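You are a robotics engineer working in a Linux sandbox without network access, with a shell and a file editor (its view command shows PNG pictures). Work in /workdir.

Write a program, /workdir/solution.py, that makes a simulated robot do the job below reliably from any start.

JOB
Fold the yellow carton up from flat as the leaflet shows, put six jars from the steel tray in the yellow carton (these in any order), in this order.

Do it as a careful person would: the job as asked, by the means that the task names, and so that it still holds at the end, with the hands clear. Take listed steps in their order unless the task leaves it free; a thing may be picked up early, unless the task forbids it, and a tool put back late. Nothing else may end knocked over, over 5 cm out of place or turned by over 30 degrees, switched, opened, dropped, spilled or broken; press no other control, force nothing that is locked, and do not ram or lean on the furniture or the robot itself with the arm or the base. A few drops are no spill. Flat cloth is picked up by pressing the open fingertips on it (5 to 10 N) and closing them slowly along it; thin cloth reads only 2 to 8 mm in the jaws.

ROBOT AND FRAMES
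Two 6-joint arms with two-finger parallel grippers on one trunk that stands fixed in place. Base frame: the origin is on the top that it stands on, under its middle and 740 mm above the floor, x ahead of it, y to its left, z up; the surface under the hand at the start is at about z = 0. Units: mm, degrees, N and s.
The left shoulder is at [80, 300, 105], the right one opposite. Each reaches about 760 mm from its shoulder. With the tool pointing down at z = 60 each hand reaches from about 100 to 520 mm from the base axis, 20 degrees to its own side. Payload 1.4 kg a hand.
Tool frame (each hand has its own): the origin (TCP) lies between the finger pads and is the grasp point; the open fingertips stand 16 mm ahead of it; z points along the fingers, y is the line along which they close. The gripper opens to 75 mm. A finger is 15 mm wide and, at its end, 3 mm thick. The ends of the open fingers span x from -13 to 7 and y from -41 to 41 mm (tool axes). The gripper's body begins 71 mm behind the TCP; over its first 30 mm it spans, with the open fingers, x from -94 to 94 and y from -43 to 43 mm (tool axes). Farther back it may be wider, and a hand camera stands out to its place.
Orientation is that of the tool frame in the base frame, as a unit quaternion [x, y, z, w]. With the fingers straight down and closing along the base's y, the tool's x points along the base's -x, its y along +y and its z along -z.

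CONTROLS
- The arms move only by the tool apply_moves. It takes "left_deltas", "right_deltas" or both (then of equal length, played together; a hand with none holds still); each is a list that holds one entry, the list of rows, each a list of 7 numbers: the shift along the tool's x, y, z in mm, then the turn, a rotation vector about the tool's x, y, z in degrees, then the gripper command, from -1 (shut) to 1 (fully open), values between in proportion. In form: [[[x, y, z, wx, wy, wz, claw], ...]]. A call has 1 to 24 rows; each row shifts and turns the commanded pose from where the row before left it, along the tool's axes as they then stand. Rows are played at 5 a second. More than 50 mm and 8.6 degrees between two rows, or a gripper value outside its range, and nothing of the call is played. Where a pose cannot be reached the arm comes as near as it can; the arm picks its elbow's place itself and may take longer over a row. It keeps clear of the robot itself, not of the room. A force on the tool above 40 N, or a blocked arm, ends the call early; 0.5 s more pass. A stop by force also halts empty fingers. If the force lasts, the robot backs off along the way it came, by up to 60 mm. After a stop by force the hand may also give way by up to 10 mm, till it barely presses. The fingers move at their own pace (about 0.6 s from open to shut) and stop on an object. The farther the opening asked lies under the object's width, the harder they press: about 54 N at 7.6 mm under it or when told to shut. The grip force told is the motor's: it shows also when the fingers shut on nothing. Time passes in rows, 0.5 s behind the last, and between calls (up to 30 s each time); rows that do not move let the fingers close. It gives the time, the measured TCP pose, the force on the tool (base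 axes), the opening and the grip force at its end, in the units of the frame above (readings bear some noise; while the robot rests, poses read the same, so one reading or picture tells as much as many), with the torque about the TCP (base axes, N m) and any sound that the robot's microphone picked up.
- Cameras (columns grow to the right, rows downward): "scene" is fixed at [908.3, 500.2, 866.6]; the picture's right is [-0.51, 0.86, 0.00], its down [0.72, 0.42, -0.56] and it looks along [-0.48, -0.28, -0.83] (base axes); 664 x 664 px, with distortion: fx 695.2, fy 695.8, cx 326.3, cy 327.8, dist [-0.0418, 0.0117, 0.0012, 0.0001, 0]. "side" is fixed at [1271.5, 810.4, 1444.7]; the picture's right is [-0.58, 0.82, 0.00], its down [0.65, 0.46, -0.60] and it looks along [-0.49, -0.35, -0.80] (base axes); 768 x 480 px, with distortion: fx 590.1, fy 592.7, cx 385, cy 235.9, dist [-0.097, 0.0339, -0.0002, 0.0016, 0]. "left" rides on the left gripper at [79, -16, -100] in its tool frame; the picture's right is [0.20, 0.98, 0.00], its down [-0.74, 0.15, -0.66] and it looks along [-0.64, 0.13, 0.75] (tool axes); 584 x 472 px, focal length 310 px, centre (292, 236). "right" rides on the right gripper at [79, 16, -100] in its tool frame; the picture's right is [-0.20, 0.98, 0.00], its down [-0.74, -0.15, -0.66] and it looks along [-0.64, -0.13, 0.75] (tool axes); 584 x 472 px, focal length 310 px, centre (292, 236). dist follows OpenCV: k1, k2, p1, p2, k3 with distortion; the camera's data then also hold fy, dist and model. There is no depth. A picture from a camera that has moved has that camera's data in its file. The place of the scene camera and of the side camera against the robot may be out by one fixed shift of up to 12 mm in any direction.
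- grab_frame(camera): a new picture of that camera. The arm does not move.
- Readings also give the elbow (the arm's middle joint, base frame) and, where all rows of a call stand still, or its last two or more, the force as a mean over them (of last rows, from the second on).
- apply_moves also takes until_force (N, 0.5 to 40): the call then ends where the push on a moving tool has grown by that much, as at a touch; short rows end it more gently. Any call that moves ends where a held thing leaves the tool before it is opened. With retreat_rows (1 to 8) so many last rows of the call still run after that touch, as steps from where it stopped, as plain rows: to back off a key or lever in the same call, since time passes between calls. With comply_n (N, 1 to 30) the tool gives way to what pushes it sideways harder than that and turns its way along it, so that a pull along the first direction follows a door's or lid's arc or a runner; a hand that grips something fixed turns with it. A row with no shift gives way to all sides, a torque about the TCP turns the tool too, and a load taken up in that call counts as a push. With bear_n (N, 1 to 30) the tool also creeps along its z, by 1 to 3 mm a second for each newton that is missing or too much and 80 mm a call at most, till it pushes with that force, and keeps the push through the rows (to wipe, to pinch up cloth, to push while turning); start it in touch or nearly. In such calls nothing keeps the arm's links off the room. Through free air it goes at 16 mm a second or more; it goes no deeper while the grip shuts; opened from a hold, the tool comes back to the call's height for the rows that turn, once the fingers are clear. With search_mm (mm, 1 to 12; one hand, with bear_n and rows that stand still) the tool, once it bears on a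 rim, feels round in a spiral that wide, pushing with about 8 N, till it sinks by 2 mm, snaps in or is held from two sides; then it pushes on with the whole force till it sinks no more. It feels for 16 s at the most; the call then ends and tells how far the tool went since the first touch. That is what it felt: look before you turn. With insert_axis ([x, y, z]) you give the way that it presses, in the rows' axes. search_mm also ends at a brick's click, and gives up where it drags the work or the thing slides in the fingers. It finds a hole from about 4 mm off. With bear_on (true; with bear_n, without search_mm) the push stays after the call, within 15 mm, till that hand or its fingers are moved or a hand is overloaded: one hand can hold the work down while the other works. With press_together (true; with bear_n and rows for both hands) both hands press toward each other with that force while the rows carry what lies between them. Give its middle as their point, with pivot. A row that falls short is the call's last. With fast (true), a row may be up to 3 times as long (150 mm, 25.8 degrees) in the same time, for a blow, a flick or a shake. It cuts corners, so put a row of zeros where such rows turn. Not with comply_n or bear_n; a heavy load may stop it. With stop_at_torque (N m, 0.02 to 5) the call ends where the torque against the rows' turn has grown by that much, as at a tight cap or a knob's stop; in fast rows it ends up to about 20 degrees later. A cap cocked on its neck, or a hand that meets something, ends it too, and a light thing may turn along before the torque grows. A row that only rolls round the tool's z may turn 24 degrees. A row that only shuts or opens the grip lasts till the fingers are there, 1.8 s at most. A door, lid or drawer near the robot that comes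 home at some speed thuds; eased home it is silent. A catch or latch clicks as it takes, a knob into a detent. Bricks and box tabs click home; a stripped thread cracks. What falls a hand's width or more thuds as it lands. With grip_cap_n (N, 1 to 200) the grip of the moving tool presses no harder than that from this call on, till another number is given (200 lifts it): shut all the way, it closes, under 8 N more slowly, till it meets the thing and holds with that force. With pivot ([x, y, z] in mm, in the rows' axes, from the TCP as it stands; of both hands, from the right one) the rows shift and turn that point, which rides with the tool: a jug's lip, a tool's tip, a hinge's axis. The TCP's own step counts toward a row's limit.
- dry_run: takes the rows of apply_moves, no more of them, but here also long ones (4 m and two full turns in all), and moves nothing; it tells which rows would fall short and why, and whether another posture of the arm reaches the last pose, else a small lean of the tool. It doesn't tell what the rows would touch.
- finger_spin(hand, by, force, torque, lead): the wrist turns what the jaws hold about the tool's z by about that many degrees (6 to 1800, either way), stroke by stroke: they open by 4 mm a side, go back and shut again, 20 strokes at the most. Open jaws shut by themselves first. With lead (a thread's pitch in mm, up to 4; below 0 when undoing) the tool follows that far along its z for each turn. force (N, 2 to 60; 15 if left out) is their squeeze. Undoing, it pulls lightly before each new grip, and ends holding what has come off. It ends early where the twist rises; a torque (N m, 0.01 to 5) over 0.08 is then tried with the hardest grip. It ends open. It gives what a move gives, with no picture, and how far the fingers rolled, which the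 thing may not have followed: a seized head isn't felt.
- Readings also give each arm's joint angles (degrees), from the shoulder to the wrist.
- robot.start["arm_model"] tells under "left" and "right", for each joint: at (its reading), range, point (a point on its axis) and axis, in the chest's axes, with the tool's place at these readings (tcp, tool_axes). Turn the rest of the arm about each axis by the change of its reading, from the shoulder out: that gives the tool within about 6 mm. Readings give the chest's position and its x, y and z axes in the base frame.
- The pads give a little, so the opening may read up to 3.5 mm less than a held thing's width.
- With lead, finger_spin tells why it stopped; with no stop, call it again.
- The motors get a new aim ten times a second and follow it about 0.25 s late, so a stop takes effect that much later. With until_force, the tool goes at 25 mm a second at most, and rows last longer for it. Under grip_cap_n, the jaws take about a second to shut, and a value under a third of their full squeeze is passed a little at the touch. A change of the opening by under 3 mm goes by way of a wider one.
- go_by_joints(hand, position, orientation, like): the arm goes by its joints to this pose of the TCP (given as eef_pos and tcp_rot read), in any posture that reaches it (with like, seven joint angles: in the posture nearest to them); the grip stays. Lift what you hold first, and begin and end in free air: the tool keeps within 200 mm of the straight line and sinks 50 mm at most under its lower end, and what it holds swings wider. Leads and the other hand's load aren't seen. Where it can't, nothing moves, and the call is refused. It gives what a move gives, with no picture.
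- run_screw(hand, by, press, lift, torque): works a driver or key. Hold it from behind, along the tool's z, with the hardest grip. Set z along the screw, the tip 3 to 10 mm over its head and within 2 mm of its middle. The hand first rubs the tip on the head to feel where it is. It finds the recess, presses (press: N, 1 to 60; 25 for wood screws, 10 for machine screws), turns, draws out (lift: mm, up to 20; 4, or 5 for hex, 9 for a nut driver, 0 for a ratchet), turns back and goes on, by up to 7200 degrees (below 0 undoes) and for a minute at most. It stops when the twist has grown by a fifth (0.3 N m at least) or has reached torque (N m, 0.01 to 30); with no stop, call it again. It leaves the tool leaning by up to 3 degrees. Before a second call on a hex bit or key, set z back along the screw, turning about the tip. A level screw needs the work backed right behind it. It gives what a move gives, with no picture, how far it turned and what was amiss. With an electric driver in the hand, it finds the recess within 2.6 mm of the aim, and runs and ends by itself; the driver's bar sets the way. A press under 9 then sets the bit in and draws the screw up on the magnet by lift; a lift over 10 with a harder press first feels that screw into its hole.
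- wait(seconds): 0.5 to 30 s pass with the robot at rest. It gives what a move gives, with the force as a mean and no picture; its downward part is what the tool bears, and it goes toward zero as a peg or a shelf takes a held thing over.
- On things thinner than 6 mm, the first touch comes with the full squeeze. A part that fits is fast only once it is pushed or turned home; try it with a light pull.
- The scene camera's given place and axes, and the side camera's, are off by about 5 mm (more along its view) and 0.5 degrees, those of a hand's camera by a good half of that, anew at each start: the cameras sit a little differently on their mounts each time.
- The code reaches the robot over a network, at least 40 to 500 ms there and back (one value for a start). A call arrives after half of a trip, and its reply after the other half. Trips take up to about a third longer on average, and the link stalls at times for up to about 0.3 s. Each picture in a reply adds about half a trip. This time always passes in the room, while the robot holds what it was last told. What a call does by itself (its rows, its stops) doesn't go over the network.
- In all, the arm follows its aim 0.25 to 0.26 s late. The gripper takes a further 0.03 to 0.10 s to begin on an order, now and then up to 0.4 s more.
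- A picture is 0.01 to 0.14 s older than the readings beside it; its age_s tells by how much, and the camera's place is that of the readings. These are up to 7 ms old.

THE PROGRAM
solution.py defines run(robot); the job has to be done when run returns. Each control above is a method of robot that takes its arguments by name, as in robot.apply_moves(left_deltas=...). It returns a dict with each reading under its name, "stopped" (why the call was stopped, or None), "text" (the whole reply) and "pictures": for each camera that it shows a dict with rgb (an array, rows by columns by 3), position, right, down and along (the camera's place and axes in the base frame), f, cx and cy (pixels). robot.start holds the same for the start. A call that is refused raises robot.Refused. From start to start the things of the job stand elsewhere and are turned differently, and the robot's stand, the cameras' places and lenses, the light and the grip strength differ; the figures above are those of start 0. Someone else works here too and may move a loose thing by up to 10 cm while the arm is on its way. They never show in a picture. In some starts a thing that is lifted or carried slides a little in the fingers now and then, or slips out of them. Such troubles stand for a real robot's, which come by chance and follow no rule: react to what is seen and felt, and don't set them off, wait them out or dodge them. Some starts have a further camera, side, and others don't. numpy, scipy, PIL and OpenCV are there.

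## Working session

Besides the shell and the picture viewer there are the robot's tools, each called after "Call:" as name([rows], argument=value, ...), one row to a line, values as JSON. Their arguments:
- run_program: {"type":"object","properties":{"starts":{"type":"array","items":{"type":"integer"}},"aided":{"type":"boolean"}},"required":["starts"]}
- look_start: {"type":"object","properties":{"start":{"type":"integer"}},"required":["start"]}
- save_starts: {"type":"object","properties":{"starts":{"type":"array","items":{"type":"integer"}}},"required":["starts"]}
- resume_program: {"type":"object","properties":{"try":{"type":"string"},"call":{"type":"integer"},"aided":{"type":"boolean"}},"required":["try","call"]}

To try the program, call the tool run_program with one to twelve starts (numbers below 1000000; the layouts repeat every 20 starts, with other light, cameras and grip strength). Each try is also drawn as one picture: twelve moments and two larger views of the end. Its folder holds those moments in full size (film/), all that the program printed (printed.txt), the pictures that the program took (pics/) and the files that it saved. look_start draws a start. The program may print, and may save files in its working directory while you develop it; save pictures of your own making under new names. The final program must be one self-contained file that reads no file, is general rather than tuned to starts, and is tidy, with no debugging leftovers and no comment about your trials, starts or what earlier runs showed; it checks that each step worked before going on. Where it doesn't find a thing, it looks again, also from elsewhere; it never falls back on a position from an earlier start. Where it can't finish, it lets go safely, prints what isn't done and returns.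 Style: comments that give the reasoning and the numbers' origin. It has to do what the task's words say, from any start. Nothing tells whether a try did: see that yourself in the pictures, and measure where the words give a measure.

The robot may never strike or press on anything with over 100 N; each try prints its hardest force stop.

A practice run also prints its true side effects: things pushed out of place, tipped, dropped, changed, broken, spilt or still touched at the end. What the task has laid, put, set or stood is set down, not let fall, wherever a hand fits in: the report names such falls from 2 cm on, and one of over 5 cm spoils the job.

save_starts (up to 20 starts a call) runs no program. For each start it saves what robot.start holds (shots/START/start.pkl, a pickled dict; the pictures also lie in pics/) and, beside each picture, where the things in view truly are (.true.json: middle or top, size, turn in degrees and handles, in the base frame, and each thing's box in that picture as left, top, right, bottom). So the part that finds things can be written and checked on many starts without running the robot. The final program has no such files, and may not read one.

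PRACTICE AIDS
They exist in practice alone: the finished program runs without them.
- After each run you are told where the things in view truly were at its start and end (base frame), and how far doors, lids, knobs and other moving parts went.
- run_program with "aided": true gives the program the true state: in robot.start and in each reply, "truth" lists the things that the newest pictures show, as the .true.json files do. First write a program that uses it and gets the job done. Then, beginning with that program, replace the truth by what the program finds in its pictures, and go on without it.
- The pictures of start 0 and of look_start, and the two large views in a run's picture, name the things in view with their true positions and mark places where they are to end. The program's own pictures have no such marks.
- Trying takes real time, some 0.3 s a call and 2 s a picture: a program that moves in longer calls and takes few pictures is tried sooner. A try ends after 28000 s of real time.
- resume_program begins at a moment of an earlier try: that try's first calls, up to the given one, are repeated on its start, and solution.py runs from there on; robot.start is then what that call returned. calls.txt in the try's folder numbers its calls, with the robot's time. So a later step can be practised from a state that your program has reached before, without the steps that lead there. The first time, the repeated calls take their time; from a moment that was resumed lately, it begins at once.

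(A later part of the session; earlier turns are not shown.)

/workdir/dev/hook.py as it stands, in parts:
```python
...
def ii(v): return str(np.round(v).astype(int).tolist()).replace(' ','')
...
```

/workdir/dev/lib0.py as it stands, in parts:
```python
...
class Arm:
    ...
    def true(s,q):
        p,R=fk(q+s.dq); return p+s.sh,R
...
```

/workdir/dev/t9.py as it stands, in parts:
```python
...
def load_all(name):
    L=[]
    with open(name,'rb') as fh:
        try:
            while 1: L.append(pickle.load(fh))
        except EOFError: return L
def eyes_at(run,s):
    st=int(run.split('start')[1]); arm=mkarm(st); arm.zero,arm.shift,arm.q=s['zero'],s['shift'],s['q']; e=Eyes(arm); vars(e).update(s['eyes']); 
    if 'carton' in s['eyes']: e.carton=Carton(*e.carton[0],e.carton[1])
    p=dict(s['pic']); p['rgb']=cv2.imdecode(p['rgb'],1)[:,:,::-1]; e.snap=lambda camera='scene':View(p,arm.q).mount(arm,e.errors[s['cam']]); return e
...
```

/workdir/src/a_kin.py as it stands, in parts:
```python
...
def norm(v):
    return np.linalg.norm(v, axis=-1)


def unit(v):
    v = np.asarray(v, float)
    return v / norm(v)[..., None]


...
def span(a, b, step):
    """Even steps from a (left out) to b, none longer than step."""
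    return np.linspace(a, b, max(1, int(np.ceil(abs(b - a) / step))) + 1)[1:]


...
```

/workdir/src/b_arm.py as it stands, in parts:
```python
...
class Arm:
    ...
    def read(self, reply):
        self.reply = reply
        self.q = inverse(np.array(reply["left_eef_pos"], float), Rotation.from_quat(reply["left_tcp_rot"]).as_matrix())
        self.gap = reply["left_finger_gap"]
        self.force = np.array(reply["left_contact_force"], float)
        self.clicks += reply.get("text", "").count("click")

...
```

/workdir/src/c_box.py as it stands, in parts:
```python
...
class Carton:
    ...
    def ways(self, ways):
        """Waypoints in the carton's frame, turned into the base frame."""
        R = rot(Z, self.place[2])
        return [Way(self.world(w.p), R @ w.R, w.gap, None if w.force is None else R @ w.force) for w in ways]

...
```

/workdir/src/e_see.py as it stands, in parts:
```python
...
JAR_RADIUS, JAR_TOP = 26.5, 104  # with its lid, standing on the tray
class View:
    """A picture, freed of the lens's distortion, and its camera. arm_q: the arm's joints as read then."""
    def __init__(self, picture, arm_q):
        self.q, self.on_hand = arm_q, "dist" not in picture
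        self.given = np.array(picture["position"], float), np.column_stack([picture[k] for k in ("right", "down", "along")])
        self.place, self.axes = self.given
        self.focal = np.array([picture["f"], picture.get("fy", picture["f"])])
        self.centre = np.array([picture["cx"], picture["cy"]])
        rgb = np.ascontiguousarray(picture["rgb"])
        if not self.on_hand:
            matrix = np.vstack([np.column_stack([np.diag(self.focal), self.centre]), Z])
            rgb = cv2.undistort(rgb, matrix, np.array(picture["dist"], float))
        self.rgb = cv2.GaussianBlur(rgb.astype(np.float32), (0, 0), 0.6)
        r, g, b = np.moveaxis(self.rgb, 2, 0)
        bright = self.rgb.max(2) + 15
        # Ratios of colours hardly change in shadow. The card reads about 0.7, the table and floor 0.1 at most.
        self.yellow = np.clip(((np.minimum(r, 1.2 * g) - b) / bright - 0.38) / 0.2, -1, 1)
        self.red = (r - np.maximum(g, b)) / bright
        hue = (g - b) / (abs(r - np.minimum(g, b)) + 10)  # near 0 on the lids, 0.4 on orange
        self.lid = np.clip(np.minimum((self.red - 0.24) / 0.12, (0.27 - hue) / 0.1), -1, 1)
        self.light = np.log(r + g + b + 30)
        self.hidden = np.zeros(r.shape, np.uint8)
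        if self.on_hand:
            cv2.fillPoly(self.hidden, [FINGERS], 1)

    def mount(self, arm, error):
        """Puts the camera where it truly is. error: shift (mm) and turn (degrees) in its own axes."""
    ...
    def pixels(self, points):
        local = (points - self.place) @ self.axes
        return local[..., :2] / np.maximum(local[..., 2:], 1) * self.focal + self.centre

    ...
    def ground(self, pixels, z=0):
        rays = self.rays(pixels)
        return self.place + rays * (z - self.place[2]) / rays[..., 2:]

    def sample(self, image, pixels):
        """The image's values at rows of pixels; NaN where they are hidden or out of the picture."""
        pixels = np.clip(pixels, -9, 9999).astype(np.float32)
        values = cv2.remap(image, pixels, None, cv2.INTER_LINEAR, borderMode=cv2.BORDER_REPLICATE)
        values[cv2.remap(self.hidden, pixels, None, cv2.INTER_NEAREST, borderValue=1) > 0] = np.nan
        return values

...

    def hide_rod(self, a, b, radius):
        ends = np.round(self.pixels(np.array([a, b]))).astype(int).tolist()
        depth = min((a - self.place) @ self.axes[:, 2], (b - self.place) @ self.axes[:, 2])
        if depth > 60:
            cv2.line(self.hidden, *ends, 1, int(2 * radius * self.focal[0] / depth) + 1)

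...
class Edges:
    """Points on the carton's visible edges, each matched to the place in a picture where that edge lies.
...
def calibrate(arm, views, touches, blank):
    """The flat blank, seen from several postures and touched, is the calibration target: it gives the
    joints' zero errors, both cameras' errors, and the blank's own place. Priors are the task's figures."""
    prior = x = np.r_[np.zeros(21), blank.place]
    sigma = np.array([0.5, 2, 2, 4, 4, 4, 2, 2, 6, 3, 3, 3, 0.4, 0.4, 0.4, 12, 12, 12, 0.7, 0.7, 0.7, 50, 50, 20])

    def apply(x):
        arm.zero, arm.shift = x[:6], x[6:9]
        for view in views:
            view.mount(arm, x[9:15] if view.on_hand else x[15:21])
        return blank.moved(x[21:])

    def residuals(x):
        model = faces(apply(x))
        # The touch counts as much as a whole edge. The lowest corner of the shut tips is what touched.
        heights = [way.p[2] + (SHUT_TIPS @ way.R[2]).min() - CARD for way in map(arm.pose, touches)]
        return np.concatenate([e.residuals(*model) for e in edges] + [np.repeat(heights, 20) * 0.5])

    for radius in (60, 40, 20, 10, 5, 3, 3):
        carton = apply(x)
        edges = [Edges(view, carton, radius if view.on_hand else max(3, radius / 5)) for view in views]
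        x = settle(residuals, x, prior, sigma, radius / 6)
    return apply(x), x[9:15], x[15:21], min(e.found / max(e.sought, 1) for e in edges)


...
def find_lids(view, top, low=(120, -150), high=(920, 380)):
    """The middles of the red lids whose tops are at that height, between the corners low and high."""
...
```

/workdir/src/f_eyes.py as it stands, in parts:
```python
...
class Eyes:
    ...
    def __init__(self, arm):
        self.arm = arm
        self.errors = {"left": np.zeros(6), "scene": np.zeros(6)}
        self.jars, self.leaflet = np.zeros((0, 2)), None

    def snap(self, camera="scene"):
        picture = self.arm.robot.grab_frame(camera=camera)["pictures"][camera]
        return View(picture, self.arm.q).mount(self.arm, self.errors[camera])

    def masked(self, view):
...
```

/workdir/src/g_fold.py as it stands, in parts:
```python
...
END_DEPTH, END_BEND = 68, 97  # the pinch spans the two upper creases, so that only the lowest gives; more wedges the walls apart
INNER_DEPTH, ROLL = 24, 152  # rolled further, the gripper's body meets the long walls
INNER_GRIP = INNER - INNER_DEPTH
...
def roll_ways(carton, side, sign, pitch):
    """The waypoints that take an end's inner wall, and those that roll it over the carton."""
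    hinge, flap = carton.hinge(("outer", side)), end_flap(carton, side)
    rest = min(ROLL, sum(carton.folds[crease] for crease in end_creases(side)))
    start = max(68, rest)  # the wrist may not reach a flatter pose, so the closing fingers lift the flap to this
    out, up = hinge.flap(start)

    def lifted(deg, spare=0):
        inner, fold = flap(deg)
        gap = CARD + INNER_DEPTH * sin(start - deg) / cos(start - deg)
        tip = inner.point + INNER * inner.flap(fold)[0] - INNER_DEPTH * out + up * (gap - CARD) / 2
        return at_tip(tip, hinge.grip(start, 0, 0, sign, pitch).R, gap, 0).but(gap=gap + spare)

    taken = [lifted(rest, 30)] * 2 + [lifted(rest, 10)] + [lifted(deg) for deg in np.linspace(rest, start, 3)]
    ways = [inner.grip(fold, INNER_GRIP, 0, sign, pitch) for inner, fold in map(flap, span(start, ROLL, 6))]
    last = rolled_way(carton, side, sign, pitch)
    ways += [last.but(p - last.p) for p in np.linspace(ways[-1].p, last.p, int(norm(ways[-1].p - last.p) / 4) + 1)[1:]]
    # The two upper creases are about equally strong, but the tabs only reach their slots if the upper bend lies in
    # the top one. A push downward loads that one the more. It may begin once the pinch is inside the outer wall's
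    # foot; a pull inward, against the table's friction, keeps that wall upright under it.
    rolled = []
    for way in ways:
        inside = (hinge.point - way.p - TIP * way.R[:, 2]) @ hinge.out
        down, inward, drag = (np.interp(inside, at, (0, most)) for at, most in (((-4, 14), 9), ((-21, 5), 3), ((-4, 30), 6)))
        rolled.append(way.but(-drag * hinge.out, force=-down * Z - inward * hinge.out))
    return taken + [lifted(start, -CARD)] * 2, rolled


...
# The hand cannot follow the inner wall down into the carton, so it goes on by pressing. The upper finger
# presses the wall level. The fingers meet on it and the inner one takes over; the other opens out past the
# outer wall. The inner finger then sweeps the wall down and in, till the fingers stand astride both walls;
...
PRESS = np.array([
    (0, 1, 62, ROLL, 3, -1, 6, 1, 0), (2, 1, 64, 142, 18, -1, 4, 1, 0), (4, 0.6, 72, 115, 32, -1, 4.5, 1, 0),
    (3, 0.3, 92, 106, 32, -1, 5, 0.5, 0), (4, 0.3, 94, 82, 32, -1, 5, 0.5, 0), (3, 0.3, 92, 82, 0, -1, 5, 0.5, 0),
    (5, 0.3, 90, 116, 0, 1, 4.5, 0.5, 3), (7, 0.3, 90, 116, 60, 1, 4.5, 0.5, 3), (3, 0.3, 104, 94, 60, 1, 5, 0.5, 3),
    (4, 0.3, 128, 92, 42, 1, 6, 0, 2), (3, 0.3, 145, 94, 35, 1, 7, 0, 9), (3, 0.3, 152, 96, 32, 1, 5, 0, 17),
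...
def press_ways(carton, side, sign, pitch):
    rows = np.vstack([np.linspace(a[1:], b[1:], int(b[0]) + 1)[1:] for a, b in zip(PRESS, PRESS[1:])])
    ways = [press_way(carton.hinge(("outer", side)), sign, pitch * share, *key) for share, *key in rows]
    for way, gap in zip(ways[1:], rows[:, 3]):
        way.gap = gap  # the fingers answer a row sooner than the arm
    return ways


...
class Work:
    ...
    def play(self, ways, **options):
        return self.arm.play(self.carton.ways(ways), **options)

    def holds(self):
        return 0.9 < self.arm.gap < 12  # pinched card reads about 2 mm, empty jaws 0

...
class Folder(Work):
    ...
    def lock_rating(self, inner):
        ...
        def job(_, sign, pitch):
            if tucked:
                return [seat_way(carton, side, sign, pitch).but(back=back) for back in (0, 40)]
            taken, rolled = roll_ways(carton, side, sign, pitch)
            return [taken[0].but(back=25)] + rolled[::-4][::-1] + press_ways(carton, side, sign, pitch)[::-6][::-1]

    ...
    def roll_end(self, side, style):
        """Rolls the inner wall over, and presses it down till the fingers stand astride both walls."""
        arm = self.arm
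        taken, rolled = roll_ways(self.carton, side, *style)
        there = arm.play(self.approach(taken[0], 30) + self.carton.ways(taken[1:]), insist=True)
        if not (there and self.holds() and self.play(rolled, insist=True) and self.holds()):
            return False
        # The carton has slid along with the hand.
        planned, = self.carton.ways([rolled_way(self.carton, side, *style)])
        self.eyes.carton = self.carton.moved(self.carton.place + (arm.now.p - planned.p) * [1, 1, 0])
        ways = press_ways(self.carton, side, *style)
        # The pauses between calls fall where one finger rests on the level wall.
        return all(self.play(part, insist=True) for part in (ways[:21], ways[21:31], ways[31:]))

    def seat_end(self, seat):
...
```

```bash
cd /workdir && python3 - <<'P'
s=open('src/g_fold.py').read()
s=s.replace("INNER_DEPTH, ROLL = 24, 152","INNER_DEPTH, ROLL = 23, 152")
s=s.replace("""    (0, 1, 62, ROLL, 3, -1, 6, 1, 0), (2, 1, 64, 142, 18, -1, 4, 1, 0), (4, 0.6, 72, 115, 32, -1, 4.5, 1, 0),
    (3, 0.3, 92, 106, 32, -1, 5, 0.5, 0), (4, 0.3, 94, 82, 32, -1, 5, 0.5, 0), (3, 0.3, 92, 82, 0, -1, 5, 0.5, 0),
""","""    (0, 1, 62, ROLL, 3, -1, 7, 1, 0), (4, 1, 66, 146, 22, -1, 7, 1, 0), (8, 0.6, 78, 118, 46, -1, 7, 1, 0),
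    (4, 0.3, 92, 106, 46, -1, 6.5, 0.5, 0), (7, 0.3, 94, 78, 46, -1, 6, 0.5, 0), (5, 0.3, 92, 78, 0, -1, 5.5, 0.5, 0),
""")
s=s.replace("""presses the wall level. The fingers meet on it""","""presses the wall level, while the other opens wide enough to pass its edge. The fingers meet on it""")
s=s.replace("span(start, ROLL, 6)","span(start, ROLL, 4.5)")
s=s.replace("""        return all(self.play(part, insist=True) for part in (ways[:21], ways[21:31], ways[31:]))
""","""        if not all(self.play(part, insist=True) for part in (ways[:16], ways[16:33])) or self.holds():
            return False  # if the fingers did not meet, the wall has got between them
        return all(self.play(part, insist=True) for part in (ways[33:43], ways[43:]))
""")
s=s.replace("rolled[::-4][::-1] + press_ways(carton, side, sign, pitch)[::-6][::-1]","rolled[::-5][::-1] + press_ways(carton, side, sign, pitch)[::-6][::-1]")
open('src/g_fold.py','w').write(s)
P
./L 9 165 260 260 | grep -v 'move_jar \[\|shove \[.*e\[' | cut -c1-250 | head -50
```

```text
 165 see [322,222,255] sh1.00 j6 moved[0,0,0] 0.4s err[2,-2,0] e--:-6 jars [681,51][1,1] [686,-36][0,2] [761,144][-1,1] [766,57][0,2] [771,-30][-1,2] [676,139][0,1]
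 tray [724,54,91] packed 0
>> draw_tray @165 cpu60
 shove [651,187,4] [544,365,4]
 172 see [322,221,255] sh0.96 j4 moved[0,-1,0] 0.4s err[2,-2,0] e--:-6 jars [675,150][0,1] [587,234][2,1] [672,238][1,1] [590,147][1,1][([587.0, 321.0, 56.0], 6)]
173 450s go [111,397,140] e[0,1,0] f[1,0,0] g74.8 | [320,222,-105] w-86 e+-90 e-+90 e--90 o-90 t-80 i-99
 174 see [322,221,255] sh0.99 j5 moved[0,0,0] 0.3s err[2,-2,0] e--:-6 e-+:-5 jars [675,150][0,1] [586,234][1,1] [590,147][0,0] [672,238][0,1] [566,324][0,1]
175 454s go [187,282,207] e[0,1,-4] f[1,3,-2] g74.8 | [320,222,-105] w-86 e+-90 e--90 t+80 o-90 t-80 i-99
 176 see [323,221,255] sh0.99 j5 moved[0,0,0] 0.3s err[2,-2,0] e--:-6 jars [675,150][0,1] [586,234][1,1] [672,238][0,1] [590,147][0,1] [567,324][0,1]
 tray [628,236,93] packed 0
 plan tilt 25 slot [282,232,87] top 160 0.3s
 184 see [322,221,255] sh0.99 j5 moved[0,0,0] 0.5s err[2,-2,0] e--:-6 jars [675,151][0,1] [673,237][2,0] [586,234][1,1] [590,147][0,1] [273,235][3,1]
185 476s go [110,397,140] e[-1,2,0] f[1,0,1] g74.6 | [320,222,-105] w-86 e+-90 e-+90 e--90 o-90 t-80 i-99
 186 see [322,221,255] sh0.99 j5 moved[0,0,0] 0.3s err[2,-3,0] e--:-6 e-+:-5 jars [675,150][0,1] [673,237][1,0] [586,234][1,1] [590,147][0,0] [273,235][3,0]
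187 480s go [187,281,207] e[1,0,-4] f[1,4,-4] g74.6 | [320,222,-105] w-86 e+-90 e--90 t+80 o-90 t-80 i-99
 188 see [322,221,255] sh0.99 j5 moved[0,0,0] 0.4s err[2,-2,0] e--:-6 jars [675,150][0,1] [673,237][1,0] [586,234][1,1] [590,147][0,1] [273,236][3,1]
 tray [628,236,93] packed 1
 plan tilt 25 slot [302,307,87] top 160 0.1s
 196 see [322,221,255] sh0.99 j5 moved[0,0,0] 0.5s err[2,-2,0] e--:-6 e-+:-5 jars [676,149][0,0] [673,237][1,0] [590,147][0,0] [273,235][3,1] [296,309][3,1]
197 501s go [112,397,139] e[0,2,-1] f[2,2,1] g74.9 | [320,222,-105] w-86 e+-90 e-+90 e--90 o-90 t-80 i-99
 198 see [322,221,255] sh0.99 j5 moved[0,0,0] 0.3s err[2,-3,0] e--:-6 e-+:-5 jars [676,149][1,0] [673,238][2,0] [590,147][0,0] [273,235][3,0] [295,309][2,0]
199 505s go [187,280,207] e[1,0,-3] f[1,0,-2] g74.9 | [320,222,-105] w-86 e+-90 e--90 t+80 o-90 t-80 i-99
 200 see [322,221,255] sh0.99 j5 moved[0,0,0] 0.3s err[2,-2,0] e--:-6 jars [676,149][1,0] [673,238][2,0] [590,147][0,0] [273,235][3,1] [296,309][2,0]
 tray [628,236,93] packed 2
 plan tilt 30 slot [261,157,87] top 160 0.1s
 208 see [322,221,255] sh0.99 j5 moved[0,0,0] 0.4s err[1,-3,0] jars [676,150][1,1] [673,237][2,0] [273,235][3,1] [254,162][1,1] [295,309][2,0]
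209 527s go [111,396,139] e[0,1,-1] f[0,1,1] g74.5 | [320,222,-105] w-86 e+-90 e-+90 e--90 o-90 t-80 i-99
 210 see [322,221,255] sh0.99 j5 moved[0,0,0] 0.3s err[1,-3,0] e--:-7 e-+:-6 jars [676,150][1,1] [673,238][2,0] [273,235][3,1] [254,162][1,0] [295,309][2,0]
211 531s go [186,281,208] e[-1,0,-3] f[1,0,0] g74.5 | [320,222,-105] w-86 e+-90 e--90 t+80 o-90 t-80 i-99
 212 see [322,221,255] sh0.99 j5 moved[0,1,0] 0.5s err[1,-2,0] e--:-6 jars [676,150][1,1] [673,237][2,0] [273,235][3,1] [255,162][2,1] [296,309][2,0]
 tray [628,236,93] packed 3
 plan tilt 45 slot [383,285,87] top 160 0.2s
 220 see [321,221,255] sh0.99 j4 moved[0,0,0] 0.3s err[1,-2,0] e-+:-6 e--:-6 jars [676,150][1,1] [273,235][3,0] [254,162][2,1] [295,309][2,1]
221 555s go [112,396,139] e[1,0,-1] f[-1,0,0] g74.8 | [320,222,-105] w-86 e+-90 e-+90 e--90 o-90 t-80 i-99
 222 see [322,221,255] sh0.99 j5 moved[0,0,0] 0.4s err[1,-2,0] e--:-6 e-+:-6 jars [676,150][1,1] [372,288][2,-1] [273,235][3,1] [254,162][1,0] [295,309][2,0]
223 559s go [186,281,208] e[0,0,-3] f[0,1,0] g74.8 | [320,222,-105] w-86 e+-90 e--90 t+80 o-90 t-80 i-99
 224 see [322,222,255] sh0.99 j5 moved[0,0,0] 0.3s err[1,-2,0] e--:-6 jars [676,150][1,1] [373,289][2,0] [273,236][3,1] [255,162][2,1] [296,309][2,0]
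 tray [628,236,93] packed 4
 plan tilt 50 slot [342,135,87] top 160 0.1s
 232 see [322,222,255] sh1.00 j5 moved[0,0,0] 0.3s err[1,-2,0] jars [335,140][4,1] [372,288][2,-1] [273,235][3,0] [254,163][2,1] [295,309][2,0]
233 581s go [112,398,139] e[1,2,-1] f[0,1,1] g74.5 | [320,222,-105] w-86 e+-90 e-+90 e--90 o-90 t-80 i-99
 234 see [322,221,255] sh0.99 j5 moved[0,0,0] 0.3s err[1,-2,0] e--:-6 e-+:-6 jars [334,139][2,0] [372,288][2,-1] [273,235][3,0] [254,162][2,0] [295,309][2,0]
235 585s go [186,283,207] e[-1,2,-4] f[1,1,-1] g74.5 | [320,222,-105] w-86 e+-90 e--90 t+80 o-90 t-80 i-99
 236 see [322,222,255] sh0.99 j5 moved[0,0,0] 0.4s err[1,-2,0] e--:-6 jars [334,139][2,0] [372,288][2,0] [273,236][3,1] [255,162][2,1] [296,309][2,0]
 tray [628,236,93] packed 5
 237 see [322,221,255] sh0.99 j5 moved[0,0,0] 0.4s err[1,-2,0] e--:-6 jars [334,139][2,0] [372,288][2,0] [273,236][3,1] [255,162][2,1] [296,309][2,0]
238 590s go [111,395,138] e[-1,0,-1] f[0,-1,1] g74.5 | [320,222,-105] w-86 e+-90 e-+90 e--90 o-90 t-80 i-99
 239 see [322,221,255] sh0.99 j5 moved[0,0,0] 0.5s err[1,-2,0] e--:-6 e-+:-6 jars [334,139][2,0] [372,288][2,-1] [273,235][3,1] [254,162][1,0] [295,309][2,0]
240 594s go [186,282,206] e[0,1,-5] f[0,-3,-4] g74.5 | [320,222,-105] w-86 e+-90 e--90 t+80 o-90 t-80 i-99
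 241 see [322,221,255] sh0.99 j5 moved[0,0,0] 0.3s err[1,-2,0] e--:-6 jars [334,139][2,0] [372,288][2,-1] [273,236][3,1] [255,162][2,1] [295,309][2,1]
```

```bash
cd /workdir && cat dev/t9.py | head -30; python3 - <<'P'
import pickle,cv2,numpy as np
L=[]
with open('runs/030_start9/shots.pkl','rb') as f:
    try:
        while 1: L.append(pickle.load(f))
    except EOFError: pass
ims=[cv2.imdecode(s['pic']['rgb'],1) for s in L if s['n'] in (165,176)]
print(L[-1]['pic']['position'])
cv2.imwrite('/tmp/a.png',cv2.resize(np.hstack(ims),None,fx=.75,fy=.75,interpolation=cv2.INTER_AREA))
P
```

```text
# re-run match on logged pictures: t9.py RUN_START call side [state index]
exec(open('/workdir/dev/t1.py').read().split("if __name__")[0])
exec(open('/workdir/dev/hook.py').read().split("class Spy")[0])
def load_all(name):
    L=[]
    with open(name,'rb') as fh:
        try:
            while 1: L.append(pickle.load(fh))
        except EOFError: return L
def eyes_at(run,s):
    st=int(run.split('start')[1]); arm=mkarm(st); arm.zero,arm.shift,arm.q=s['zero'],s['shift'],s['q']; e=Eyes(arm); vars(e).update(s['eyes']); 
    if 'carton' in s['eyes']: e.carton=Carton(*e.carton[0],e.carton[1])
    p=dict(s['pic']); p['rgb']=cv2.imdecode(p['rgb'],1)[:,:,::-1]; e.snap=lambda camera='scene':View(p,arm.q).mount(arm,e.errors[s['cam']]); return e
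if __name__=='__main__':
  for run,calls in (('026_start8',(129,147,159,166)),('026_start11',(142,152,167,174)),('026_start0',(128,148)),('026_start3',(155,195))):
    S={s['n']:s for s in load_all(f'runs/{run}/shots.pkl')}
    for n in calls:
        if n not in S: print(run,n,'?',[k for k in S if abs(k-n)<4]); continue
        s=S[n]; e=eyes_at(run,s); t=truth_of(s['truth']); side=1 if t[0][2]>0 else -1
        for state in END_STATES[-1],END_STATES[-3]:
            t0=time.time(); c,sh=e.match(e.carton.moved(folds=zip(end_creases(side),state)),end_creases(side))
            print(run[4:],n,'true',[round(abs(t[1].get(k,0))) for k in end_creases(side)],'seen',[round(c.folds[k]) for k in end_creases(side)],ii(wrap(c.place-t[0]-e.off)),round(sh,2),round(time.time()-t0,1))
[1080.4  -77.6  746.7]
```

View /tmp/a.png

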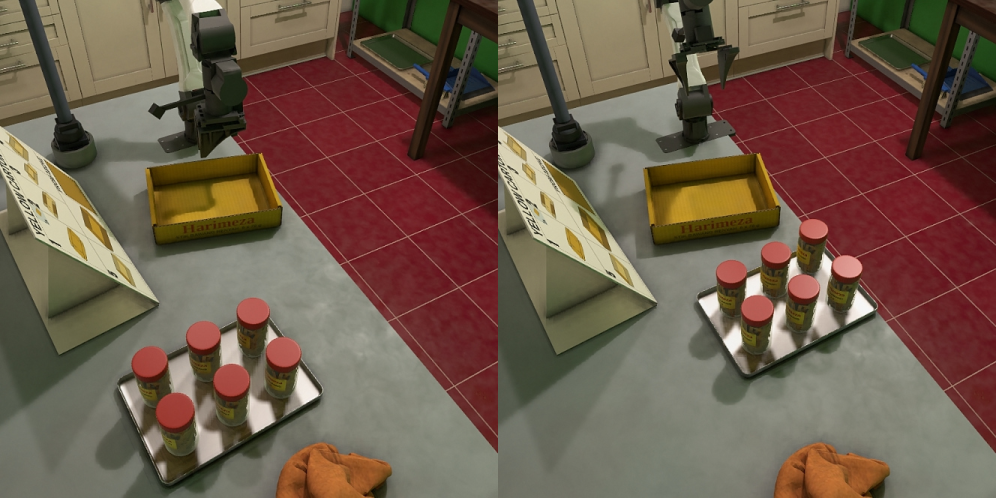

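```bash
cd /workdir && sed -n 1,14p dev/t1.py | cut -c1-220; ls shots | tr '\n' ' '; cat > /tmp/t.py <<'P'
exec(open('/workdir/dev/t1.py').read().split("if __name__")[0])
import json,pickle,os
for st in sorted(map(int,os.listdir('/workdir/shots'))):
    d=pickle.load(open(f'/workdir/shots/{st}/start.pkl','rb')); v=View(d['pictures']['scene'],None)
    T=json.load(open(f'/workdir/shots/{st}/pics/000_scene.true.json'))['things']; J=np.array([t['centre'][:2] for t in T if t['name']=='jar'])
    r,g,b=np.moveaxis(v.rgb,2,0); hue=(g-b)/(abs(r-np.minimum(g,b))+10)
    P=np.array([[*(j+o),104] for j in J for o in np.random.uniform(-10,10,(30,2))]); px=v.pixels(P)[None]; S=np.array([[*(j+26.5*unit(v.place[:2]-j)),97] for j in J]); ps=v.pixels(S)[None]
    gx=v.ground(np.stack(np.meshgrid(np.arange(r.shape[1]),np.arange(r.shape[0])),-1)); m=(gx[...,1]>400)&(gx[...,1]<520)&(v.lid>0)&(gx[...,0]>100)
    f=lambda a:np.round(np.nanpercentile(a,[5,50,95]),2) if a.size else None
    print(st,np.round(v.place).astype(int),'hue lid',f(v.sample(hue,px)),'side',f(v.sample(hue,ps))[1],'floor',f(hue[m]),'r',f(v.sample(r,px))[1],f(v.sample(r,ps))[1],f(r[m]),'red',f(v.sample(v.red,px))[1],f(v.red[m]))
P
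python3 /tmp/t.py | sed 's/  */ /g'
```

```text
import sys,time,pickle,json,glob
src=''.join(open(f).read() for f in sorted(glob.glob('/workdir/src/[a-y]_*.py')))
exec(compile(src,'src','exec'))
np.set_printoptions(precision=1,suppress=True,linewidth=200)
class RB: pass
def mkarm(st):
    r=RB(); r.start=pickle.load(open(f'/workdir/shots/{st%20}/start.pkl','rb')); return Arm(r)
def things(st): return json.load(open(f'/workdir/shots/{st%20}/pics/000_scene.true.json'))['things']
def tplace(T):
    c=[t for t in T if t['name']=='yellow carton'][0]; return np.array([*c['centre'][:2],wrap(c['yaw']-180)])
def draw(view,carton,edges=None):
    im=view.rgb[:,:,::-1].clip(0,255).astype('u1').copy(); im[view.hidden>0]=im[view.hidden>0]//2+np.uint8([60,0,0])
    e=edges or Edges(view,carton,3,True)
    for o in view.pixels(faces(carton)[0]): cv2.polylines(im,[np.round(o*16).astype('i4')],True,(255,0,255),1,cv2.LINE_AA,4)
0 1 10 11 12 13 14 15 16 17 18 19 2 3 4 5 6 7 8 9 0 [908 500 867] hue lid [0.1 0.1 0.1] side 0.07 floor [-0.1 -0.1 -0. ] r 181.29 182.23 [103. 116.8 129.8] red 0.65 [0.3 0.5 0.5]
1 [1008 550 1189] hue lid [0.1 0.1 0.1] side 0.79 floor [-0.1 -0. 0. ] r 187.53 120.98 [105.6 123.2 138.6] red 0.66 [0.4 0.5 0.6]
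2 [948 395 823] hue lid [0.1 0.1 0.1] side 0.27 floor [-0.1 -0.1 0. ] r 172.01 66.74 [107.2 119.9 138.2] red 0.64 [0.3 0.4 0.5]
3 [1253 363 669] hue lid [0.1 0.1 0.1] side 0.26 floor [-0.1 -0. 0.1] r 177.93 58.6 [111.4 118.7 133.2] red 0.62 [0.4 0.6 0.6]
4 [1067 400 795] hue lid [0.1 0.1 0.2] side 0.62 floor [-0. 0. 0.1] r 133.35 59.92 [ 95.3 104.3 124.4] red 0.6 [0.3 0.5 0.6]
5 [866 553 912] hue lid [0.1 0.1 0.1] side 0.15 floor [-0.1 -0. 0. ] r 183.24 147.72 [ 95.1 116.8 131.9] red 0.65 [0.4 0.5 0.6]
6 [1176 656 671] hue lid [0.1 0.1 0.1] side 0.58 floor [-0.1 -0. 0.1] r 156.01 68.6 [ 69. 78.7 105.4] red 0.63 [0.4 0.5 0.6]
7 [1044 512 798] hue lid [0.1 0.1 0.1] side 0.15 floor [-0.1 -0. 0. ] r 191.44 110.63 [105.3 124.6 148.9] red 0.66 [0.4 0.5 0.6]
8 [1100 499 779] hue lid [0. 0. 0.1] side 0.25 floor [-0.1 -0.1 -0.1] r 167.46 66.71 [ 88. 109.4 123.3] red 0.63 [0.3 0.5 0.5]
9 [1080 -78 747] hue lid [0.1 0.1 0.1] side 0.36 floor [-0.1 -0. 0.1] r 173.38 59.03 [ 99.3 107. 125.6] red 0.49 [0.4 0.6 0.6]
10 [1159 521 651] hue lid [0.1 0.1 0.1] side 0.17 floor [-0.1 -0.1 0. ] r 149.97 71.97 [ 83. 103.2 111. ] red 0.62 [0.4 0.5 0.6]
11 [1024 441 704] hue lid [0.1 0.1 0.1] side 0.24 floor [-0.1 -0. 0.1] r 186.92 81.73 [112. 123. 143.5] red 0.67 [0.4 0.5 0.6]
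12 [1122 140 768] hue lid [0. 0. 0.1] side 0.24 floor [-0.1 -0.1 -0. ] r 175.89 64.26 [106.7 115.9 130.8] red 0.48 [0.3 0.4 0.5]
13 [1156 491 664] hue lid [0.1 0.1 0.1] side 0.2 floor [-0.1 -0.1 -0. ] r 176.95 68.01 [ 97.9 115. 128.9] red 0.64 [0.4 0.5 0.6]
14 [1432 239 984] hue lid [0.1 0.1 0.1] side 0.33 floor [-0.1 -0. 0.1] r 198.54 69.48 [121.4 134.2 162.4] red 0.57 [0.3 0.5 0.6]
15 [1119 744 939] hue lid [0.1 0.1 0.1] side 0.27 floor [-0.1 -0.1 0.1] r 193.88 90.63 [ 98.4 107.8 132.2] red 0.65 [0.4 0.5 0.6]
16 [1052 376 839] hue lid [0.1 0.1 0.1] side 0.12 floor [-0. 0. 0.1] r 158.12 123.02 [ 99.6 108.9 126.8] red 0.62 [0.3 0.5 0.6]
17 [1173 860 922] hue lid [0.1 0.1 0.2] side 0.39 floor [-0.1 -0.1 0. ] r 180.31 71.76 [ 82.1 92.3 111.7] red 0.65 [0.5 0.6 0.6]
18 [937 488 756] hue lid [0.1 0.1 0.2] side 0.78 floor [-0.1 -0.1 0. ] r 168.74 114.98 [112.3 130.3 149.8] red 0.62 [0.3 0.5 0.6]
19 [1331 -235 1049] hue lid [-0. 0. 0.] side 0.13 floor [-0.1 -0.1 0. ] r 179.47 62.3 [ 91.9 100.5 117.3] red 0.39 [0.3 0.5 0.5]
```

```bash
cd /workdir && cat dev/t10.py | cut -c1-250; ./L 7 0 53 150 | grep -v ' go ' | head -20; ./L 10 0 36 150 | grep -v ' go ' | head
```

```text
# replay the survey from logged pictures
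exec(open('/workdir/dev/t9.py').read().split("if __name__=='__main__':\n  for run")[0])
def pic(s): p=dict(s['pic']); p['rgb']=cv2.imdecode(p['rgb'],1)[:,:,::-1]; return p
def survey(run,k=0):
    S=load_all(f'runs/{run}/shots.pkl')[9*k:9*k+9]; st={h['n']:h for h in load_all(f'runs/{run}/state.pkl')}; arm=mkarm(int(run.split('start')[1])); e=Eyes(arm); views=[]; blanks=[]
    for s in S:
        arm.q=s['q']; v=View(pic(s),s['q']).mount(arm,np.zeros(6))
        if s['cam']=='scene': blanks.append(e.find_blank(v))
        else: e.masked(v)
        views.append(v)
    return arm,e,views[1:],blanks,truth_of(S[0]['truth'])
if __name__=='__main__':
    for run in sys.argv[1:]:
        arm,e,views,blanks,t=survey(run); print(run,[ii(b.place-t[0]) for b in blanks],len(e.jars))
        c,l,sc,share=calibrate(arm,views,[],blanks[1]); print(arm.zero,[round(float(x.found/max(x.sought,1)),2) for v in views for x in [Edges(v,c,3)]])
        cv2.imwrite('v/sv.png',np.vstack([np.hstack([cv2.resize(draw(v,c),(400,340)) for v in views[i:i+4]]) for i in (0,4)]))
2 3s touch [376,187,19] e[1,0,15] f[3,0,9] g0.0 | [376,190,4] 
3 4s touch [381,185,51] e[1,1,-3] f[-1,0,-2] g0.0 | [376,190,4] 
19 27s touch [375,192,19] e[1,-1,15] f[4,-1,9] g0.3 | [376,190,4] 
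20 28s touch [380,191,52] e[1,1,-2] f[4,-2,0] g0.3 | [376,190,4] 
36 52s touch [373,191,19] e[-1,-2,15] f[4,-2,10] g0.0 | [376,190,4] 
37 53s touch [378,189,50] e[-1,-1,-4] f[-1,0,-3] g0.0 | [376,190,4] 
 52 see [389,188,4] sh0.99 j6 moved[0,0,0] 0.4s err[13,-2,0] 
SURVEY [389. 188.2 3.8] off [13. -1.8 -0. ] zero [-0.3 -1.3 2. -5.3 -1.6 1.6] [-0.1 0.2 2.9] {'left': array([-0.4, 2. , 0.7, -0.4, 0.2, 0
>> raise_wall w+ @52 cpu16
>> push @52 cpu16
 shove [364,42,0] [358,122,0]
53 84s shove [365,36,58] e[1,1,3] f[0,-1,3] g0.0 | [376,190,4] 
2 3s touch [355,195,19] e[0,-1,13] f[3,0,9] g0.0 | [358,188,3] 
3 4s touch [359,193,52] e[0,0,-2] f[0,0,-2] g0.0 | [358,188,3] 
19 27s touch [353,194,19] e[0,-1,13] f[3,-1,9] g0.0 | [358,188,3] 
20 28s touch [357,192,52] e[0,-1,-2] f[7,-2,0] g0.0 | [358,188,3] 
 35 see [359,183,3] sh0.99 j6 moved[0,0,0] 0.5s err[1,-5,0] 
SURVEY [359.1 183.5 2.7] off [ 1.1 -4.5 -0. ] zero [-0.3 -1.2 1.2 -1.9 -1. 2.6] [ 0.1 0.3 -0. ] {'left': array([ 1.9, 1.9, -0.9, -0.5, 0. , -0
>> raise_wall w+ @35 cpu12
>> push @35 cpu13
 shove [331,38,0] [327,126,0]
36 58s shove [330,29,59] e[-1,-1,3] f[4,-2,2] g0.0 | [358,188,3] 
```

```bash
cd /workdir && sed -i 's/return arm,e,views\[1:\],blanks/return arm,e,views,blanks/; s/blanks\[1\]); print(arm.zero,\[round(float(x.found\/max(x.sought,1)),2) for/blanks[2]); print(arm.zero,[f"{x.found}\/{x.sought}" for/' dev/t10.py && python3 dev/t10.py 030_start10 030_start9 030_start7
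```

```text
030_start10 ['[1,4,0]', '[0,4,0]', '[0,4,0]'] 6
[-0.2 -1.4  1.5 -1.9 -0.5  2.6] ['92/93', '80/109', '89/90', '96/96', '114/114', '127/128', '86/86', '39/59', '127/128']
030_start9 ['[2,10,0]', '[1,10,0]', '[2,10,0]'] 6
[ 0.2 -1.1  0.7 -1.1  1.5  1.2] ['118/119', '77/81', '96/96', '89/89', '110/110', '129/130', '84/84', '64/65', '122/122']
030_start7 ['[4,-6,0]', '[-5,-1,0]', '[3,-1,0]'] 6
[-0.3 -1.3  2.  -5.1 -1.5  1.6] ['103/104', '76/105', '89/90', '93/93', '112/112', '142/143', '89/89', '57/84', '136/137']
```

View /workdir/v/sv.png

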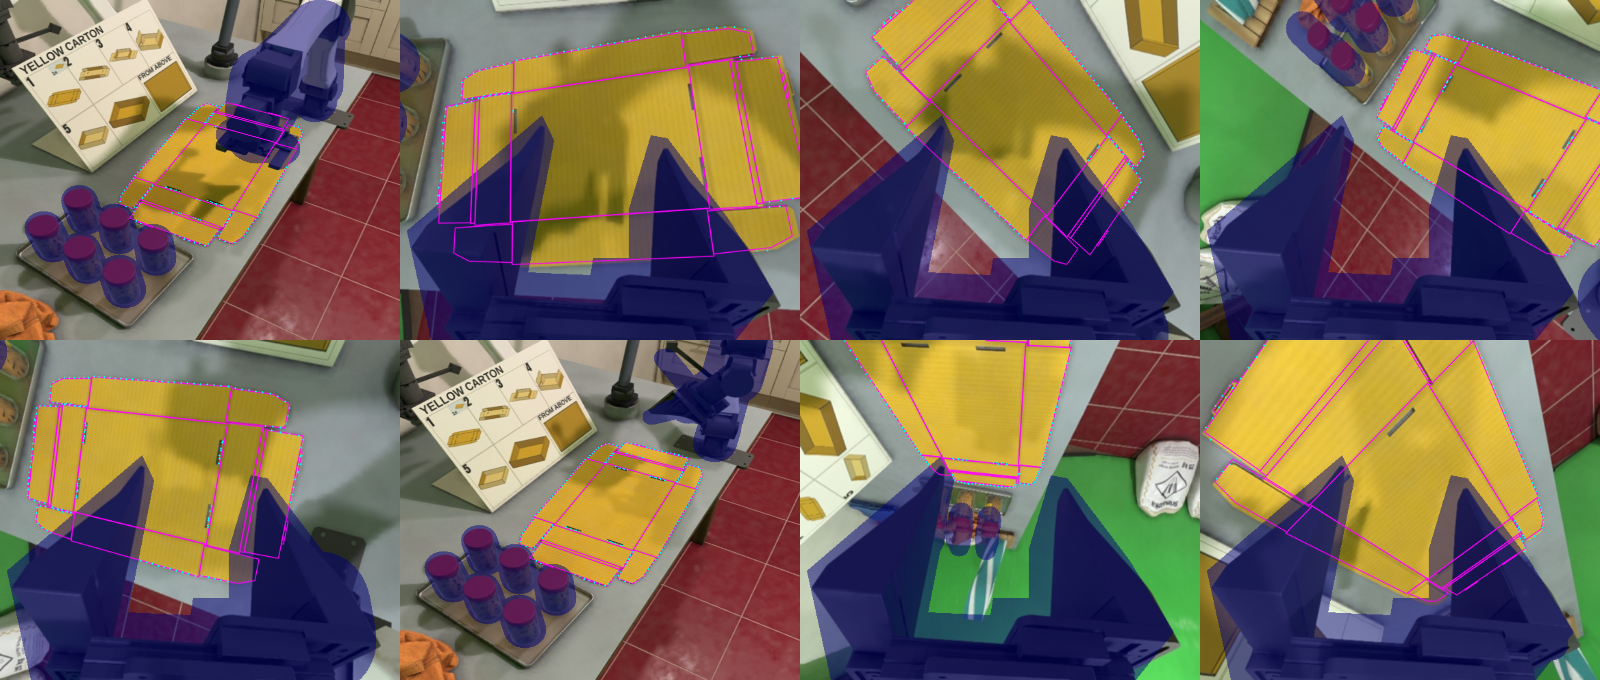

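```bash
cd /workdir && python3 - <<'P'
import re
def sub(f,a,b,n=1):
    s=open(f).read(); assert s.count(a)>=1,(f,a); open(f,'w').write(s.replace(a,b))
f='src/e_see.py'
sub(f,"""    return apply(x), x[9:15], x[15:21], min(e.found / max(e.sought, 1) for e in edges)
""","""    carton = apply(x)
    edges = [Edges(view, carton, 8 if view.on_hand else 3) for view in views]
    return carton, x[9:15], x[15:21], min(e.found / max(e.sought, 1) for e in edges)
""")
sub(f,"""        hue = (g - b) / (abs(r - np.minimum(g, b)) + 10)  # near 0 on the lids, 0.4 on orange
        self.lid = np.clip(np.minimum((self.red - 0.24) / 0.12, (0.27 - hue) / 0.1), -1, 1)
""","""        self.hue = (g - b) / (abs(r - np.minimum(g, b)) + 10)  # near 0.1 on the lids, 0.4 on orange
        self.lid = np.clip(np.minimum((self.red - 0.22) / 0.12, (0.29 - self.hue) / 0.1), -1, 1)
""")
sub(f,"""    def hide_rod(self""","""    def drop_floor(self, edge):
        \"\"\"The floor beyond the table's edge is red too. Against it, a lid is half as bright again and 0.1 warmer in hue.\"\"\"
        beyond = self.ground(np.moveaxis(np.indices(self.lid.shape)[::-1], 0, -1))[..., 1] - edge
        floor = (beyond > 0) & (beyond < 150) & (self.lid > 0)
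        if floor.sum() > 4000:
            brighter = self.rgb[..., 0] / np.median(self.rgb[floor, 0]) - 1.2
            warmer = self.hue - np.median(self.hue[floor]) - 0.05
            self.lid = np.where(beyond > -15, np.minimum(self.lid, np.maximum(-1, 5 * brighter + 16 * warmer)), self.lid)
        return self

    def hide_rod(self""")
f='src/f_eyes.py'
sub(f,"self.jars, self.leaflet = np.zeros((0, 2)), None","self.jars, self.leaflet, self.edge = np.zeros((0, 2)), None, np.inf")
sub(f,".mount(self.arm, self.errors[camera])\n",".mount(self.arm, self.errors[camera]).drop_floor(self.edge)\n")
sub('dev/t9.py',"e.errors[s['cam']]);","e.errors[s['cam']]).drop_floor(e.edge);")
P
cat > dev/t12.py <<'P'
# lids on all logged scene pictures: t12.py RUNS ; prints misses/extras against truth
exec(open('/workdir/dev/t9.py').read().split("if __name__=='__main__':\n  for run")[0])
import os
for run in sorted(sum([glob.glob(f'/workdir/runs/{r}*') for r in sys.argv[1:]],[])):
    run=run.split('/')[-1]; out=[]; n=0; E=[]
    for s in load_all(f'runs/{run}/shots.pkl'):
        if s['cam']!='scene' or 'tray' not in s['eyes'] or not s['truth']: continue
        if s['n']<150 and s['n']%5: continue
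        e=eyes_at(run,s); v=e.snap(); J=find_lids(v,JAR_TOP); T=np.array([x['centre'][:2] for x in s['truth'] if x['name']=='jar']).reshape(-1,2)+e.off[:2]; n+=1
        D=norm(J[:,None]-T); miss=[ii(t) for t,d in zip(T,D.T) if not (d<8).any()]; extra=[ii(j) for j,d in zip(J,D) if not (d<8).any()]; E+=list(D[D<8])
        if miss or len(J)>6 or (extra and len(T)==6): out.append(f"{s['n']}:-{''.join(miss)}+{''.join(extra)}")
    print(run,n,np.percentile(E,[50,100]),*out[:9])
P
python3 dev/t12.py 030 029_start1 029_start6
```

```text
029_start1 33 [1.3 3.9] 197:-[238,144]+ 203:-[238,144][272,215]+ 207:-[238,144]+ 215:-[238,144][272,215][342,186]+ 221:-[289,289][371,260]+ 226:-[289,289]+ 229:-[272,215][342,186]+
029_start11 3 [1.5 2.1]
029_start12 29 [3.2 6.4] 199:-[284,299]+ 207:-[284,223]+ 215:-[288,145][369,147]+ 224:-[284,299][361,297]+ 227:-[284,223][284,299][361,297]+
029_start6 27 [3.  6.8] 191:-[297,205]+ 215:-[292,131][382,126]+ 221:-[382,126]+ 222:-[382,126]+ 224:-[382,126][384,204]+ 227:-[292,131][382,126]+
030_start10 34 [2.1 4.9] 203:-[303,207]+ 227:-[306,131][387,127]+ 233:-[303,207]+ 238:-[303,207][306,131][387,127][389,203]+ 241:-[306,131][387,127][389,203]+ 246:-[303,207][306,131][387,127][389,203]+ 249:-[303,207][306,131][387,127][389,203]+
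030_start11 30 [1.9 6.4] 229:-[292,288]+ 234:-[314,115]+ 237:-[314,115]+
030_start2 35 [0.7 4.1] 213:-[273,153]+ 229:-[280,231]+ 245:-[273,153][358,140]+
030_start4 24 [2.8 3.7]
030_start5 34 [2.8 6. ] 199:-[293,207]+ 205:-[288,281]+ 209:-[297,128]+ 217:-[297,128][379,127]+ 223:-[288,281][293,207]+ 228:-[288,281]+ 231:-[288,281]+
030_start7 36 [1.8 4.5] 232:-[293,152]+ 257:-[293,152][381,152]+ 260:-[293,152][381,152]+
030_start8 14 [2.3 2.6]
030_start9 96 [1.9 3.8] 172:-[587,323]+ 202:-[270,235][293,309]+ 226:-[293,309][370,289]+ 317:-[293,309][370,289]+ 332:-[293,309][370,289]+ 352:-[270,235][252,162]+ 355:-[270,235]+
```

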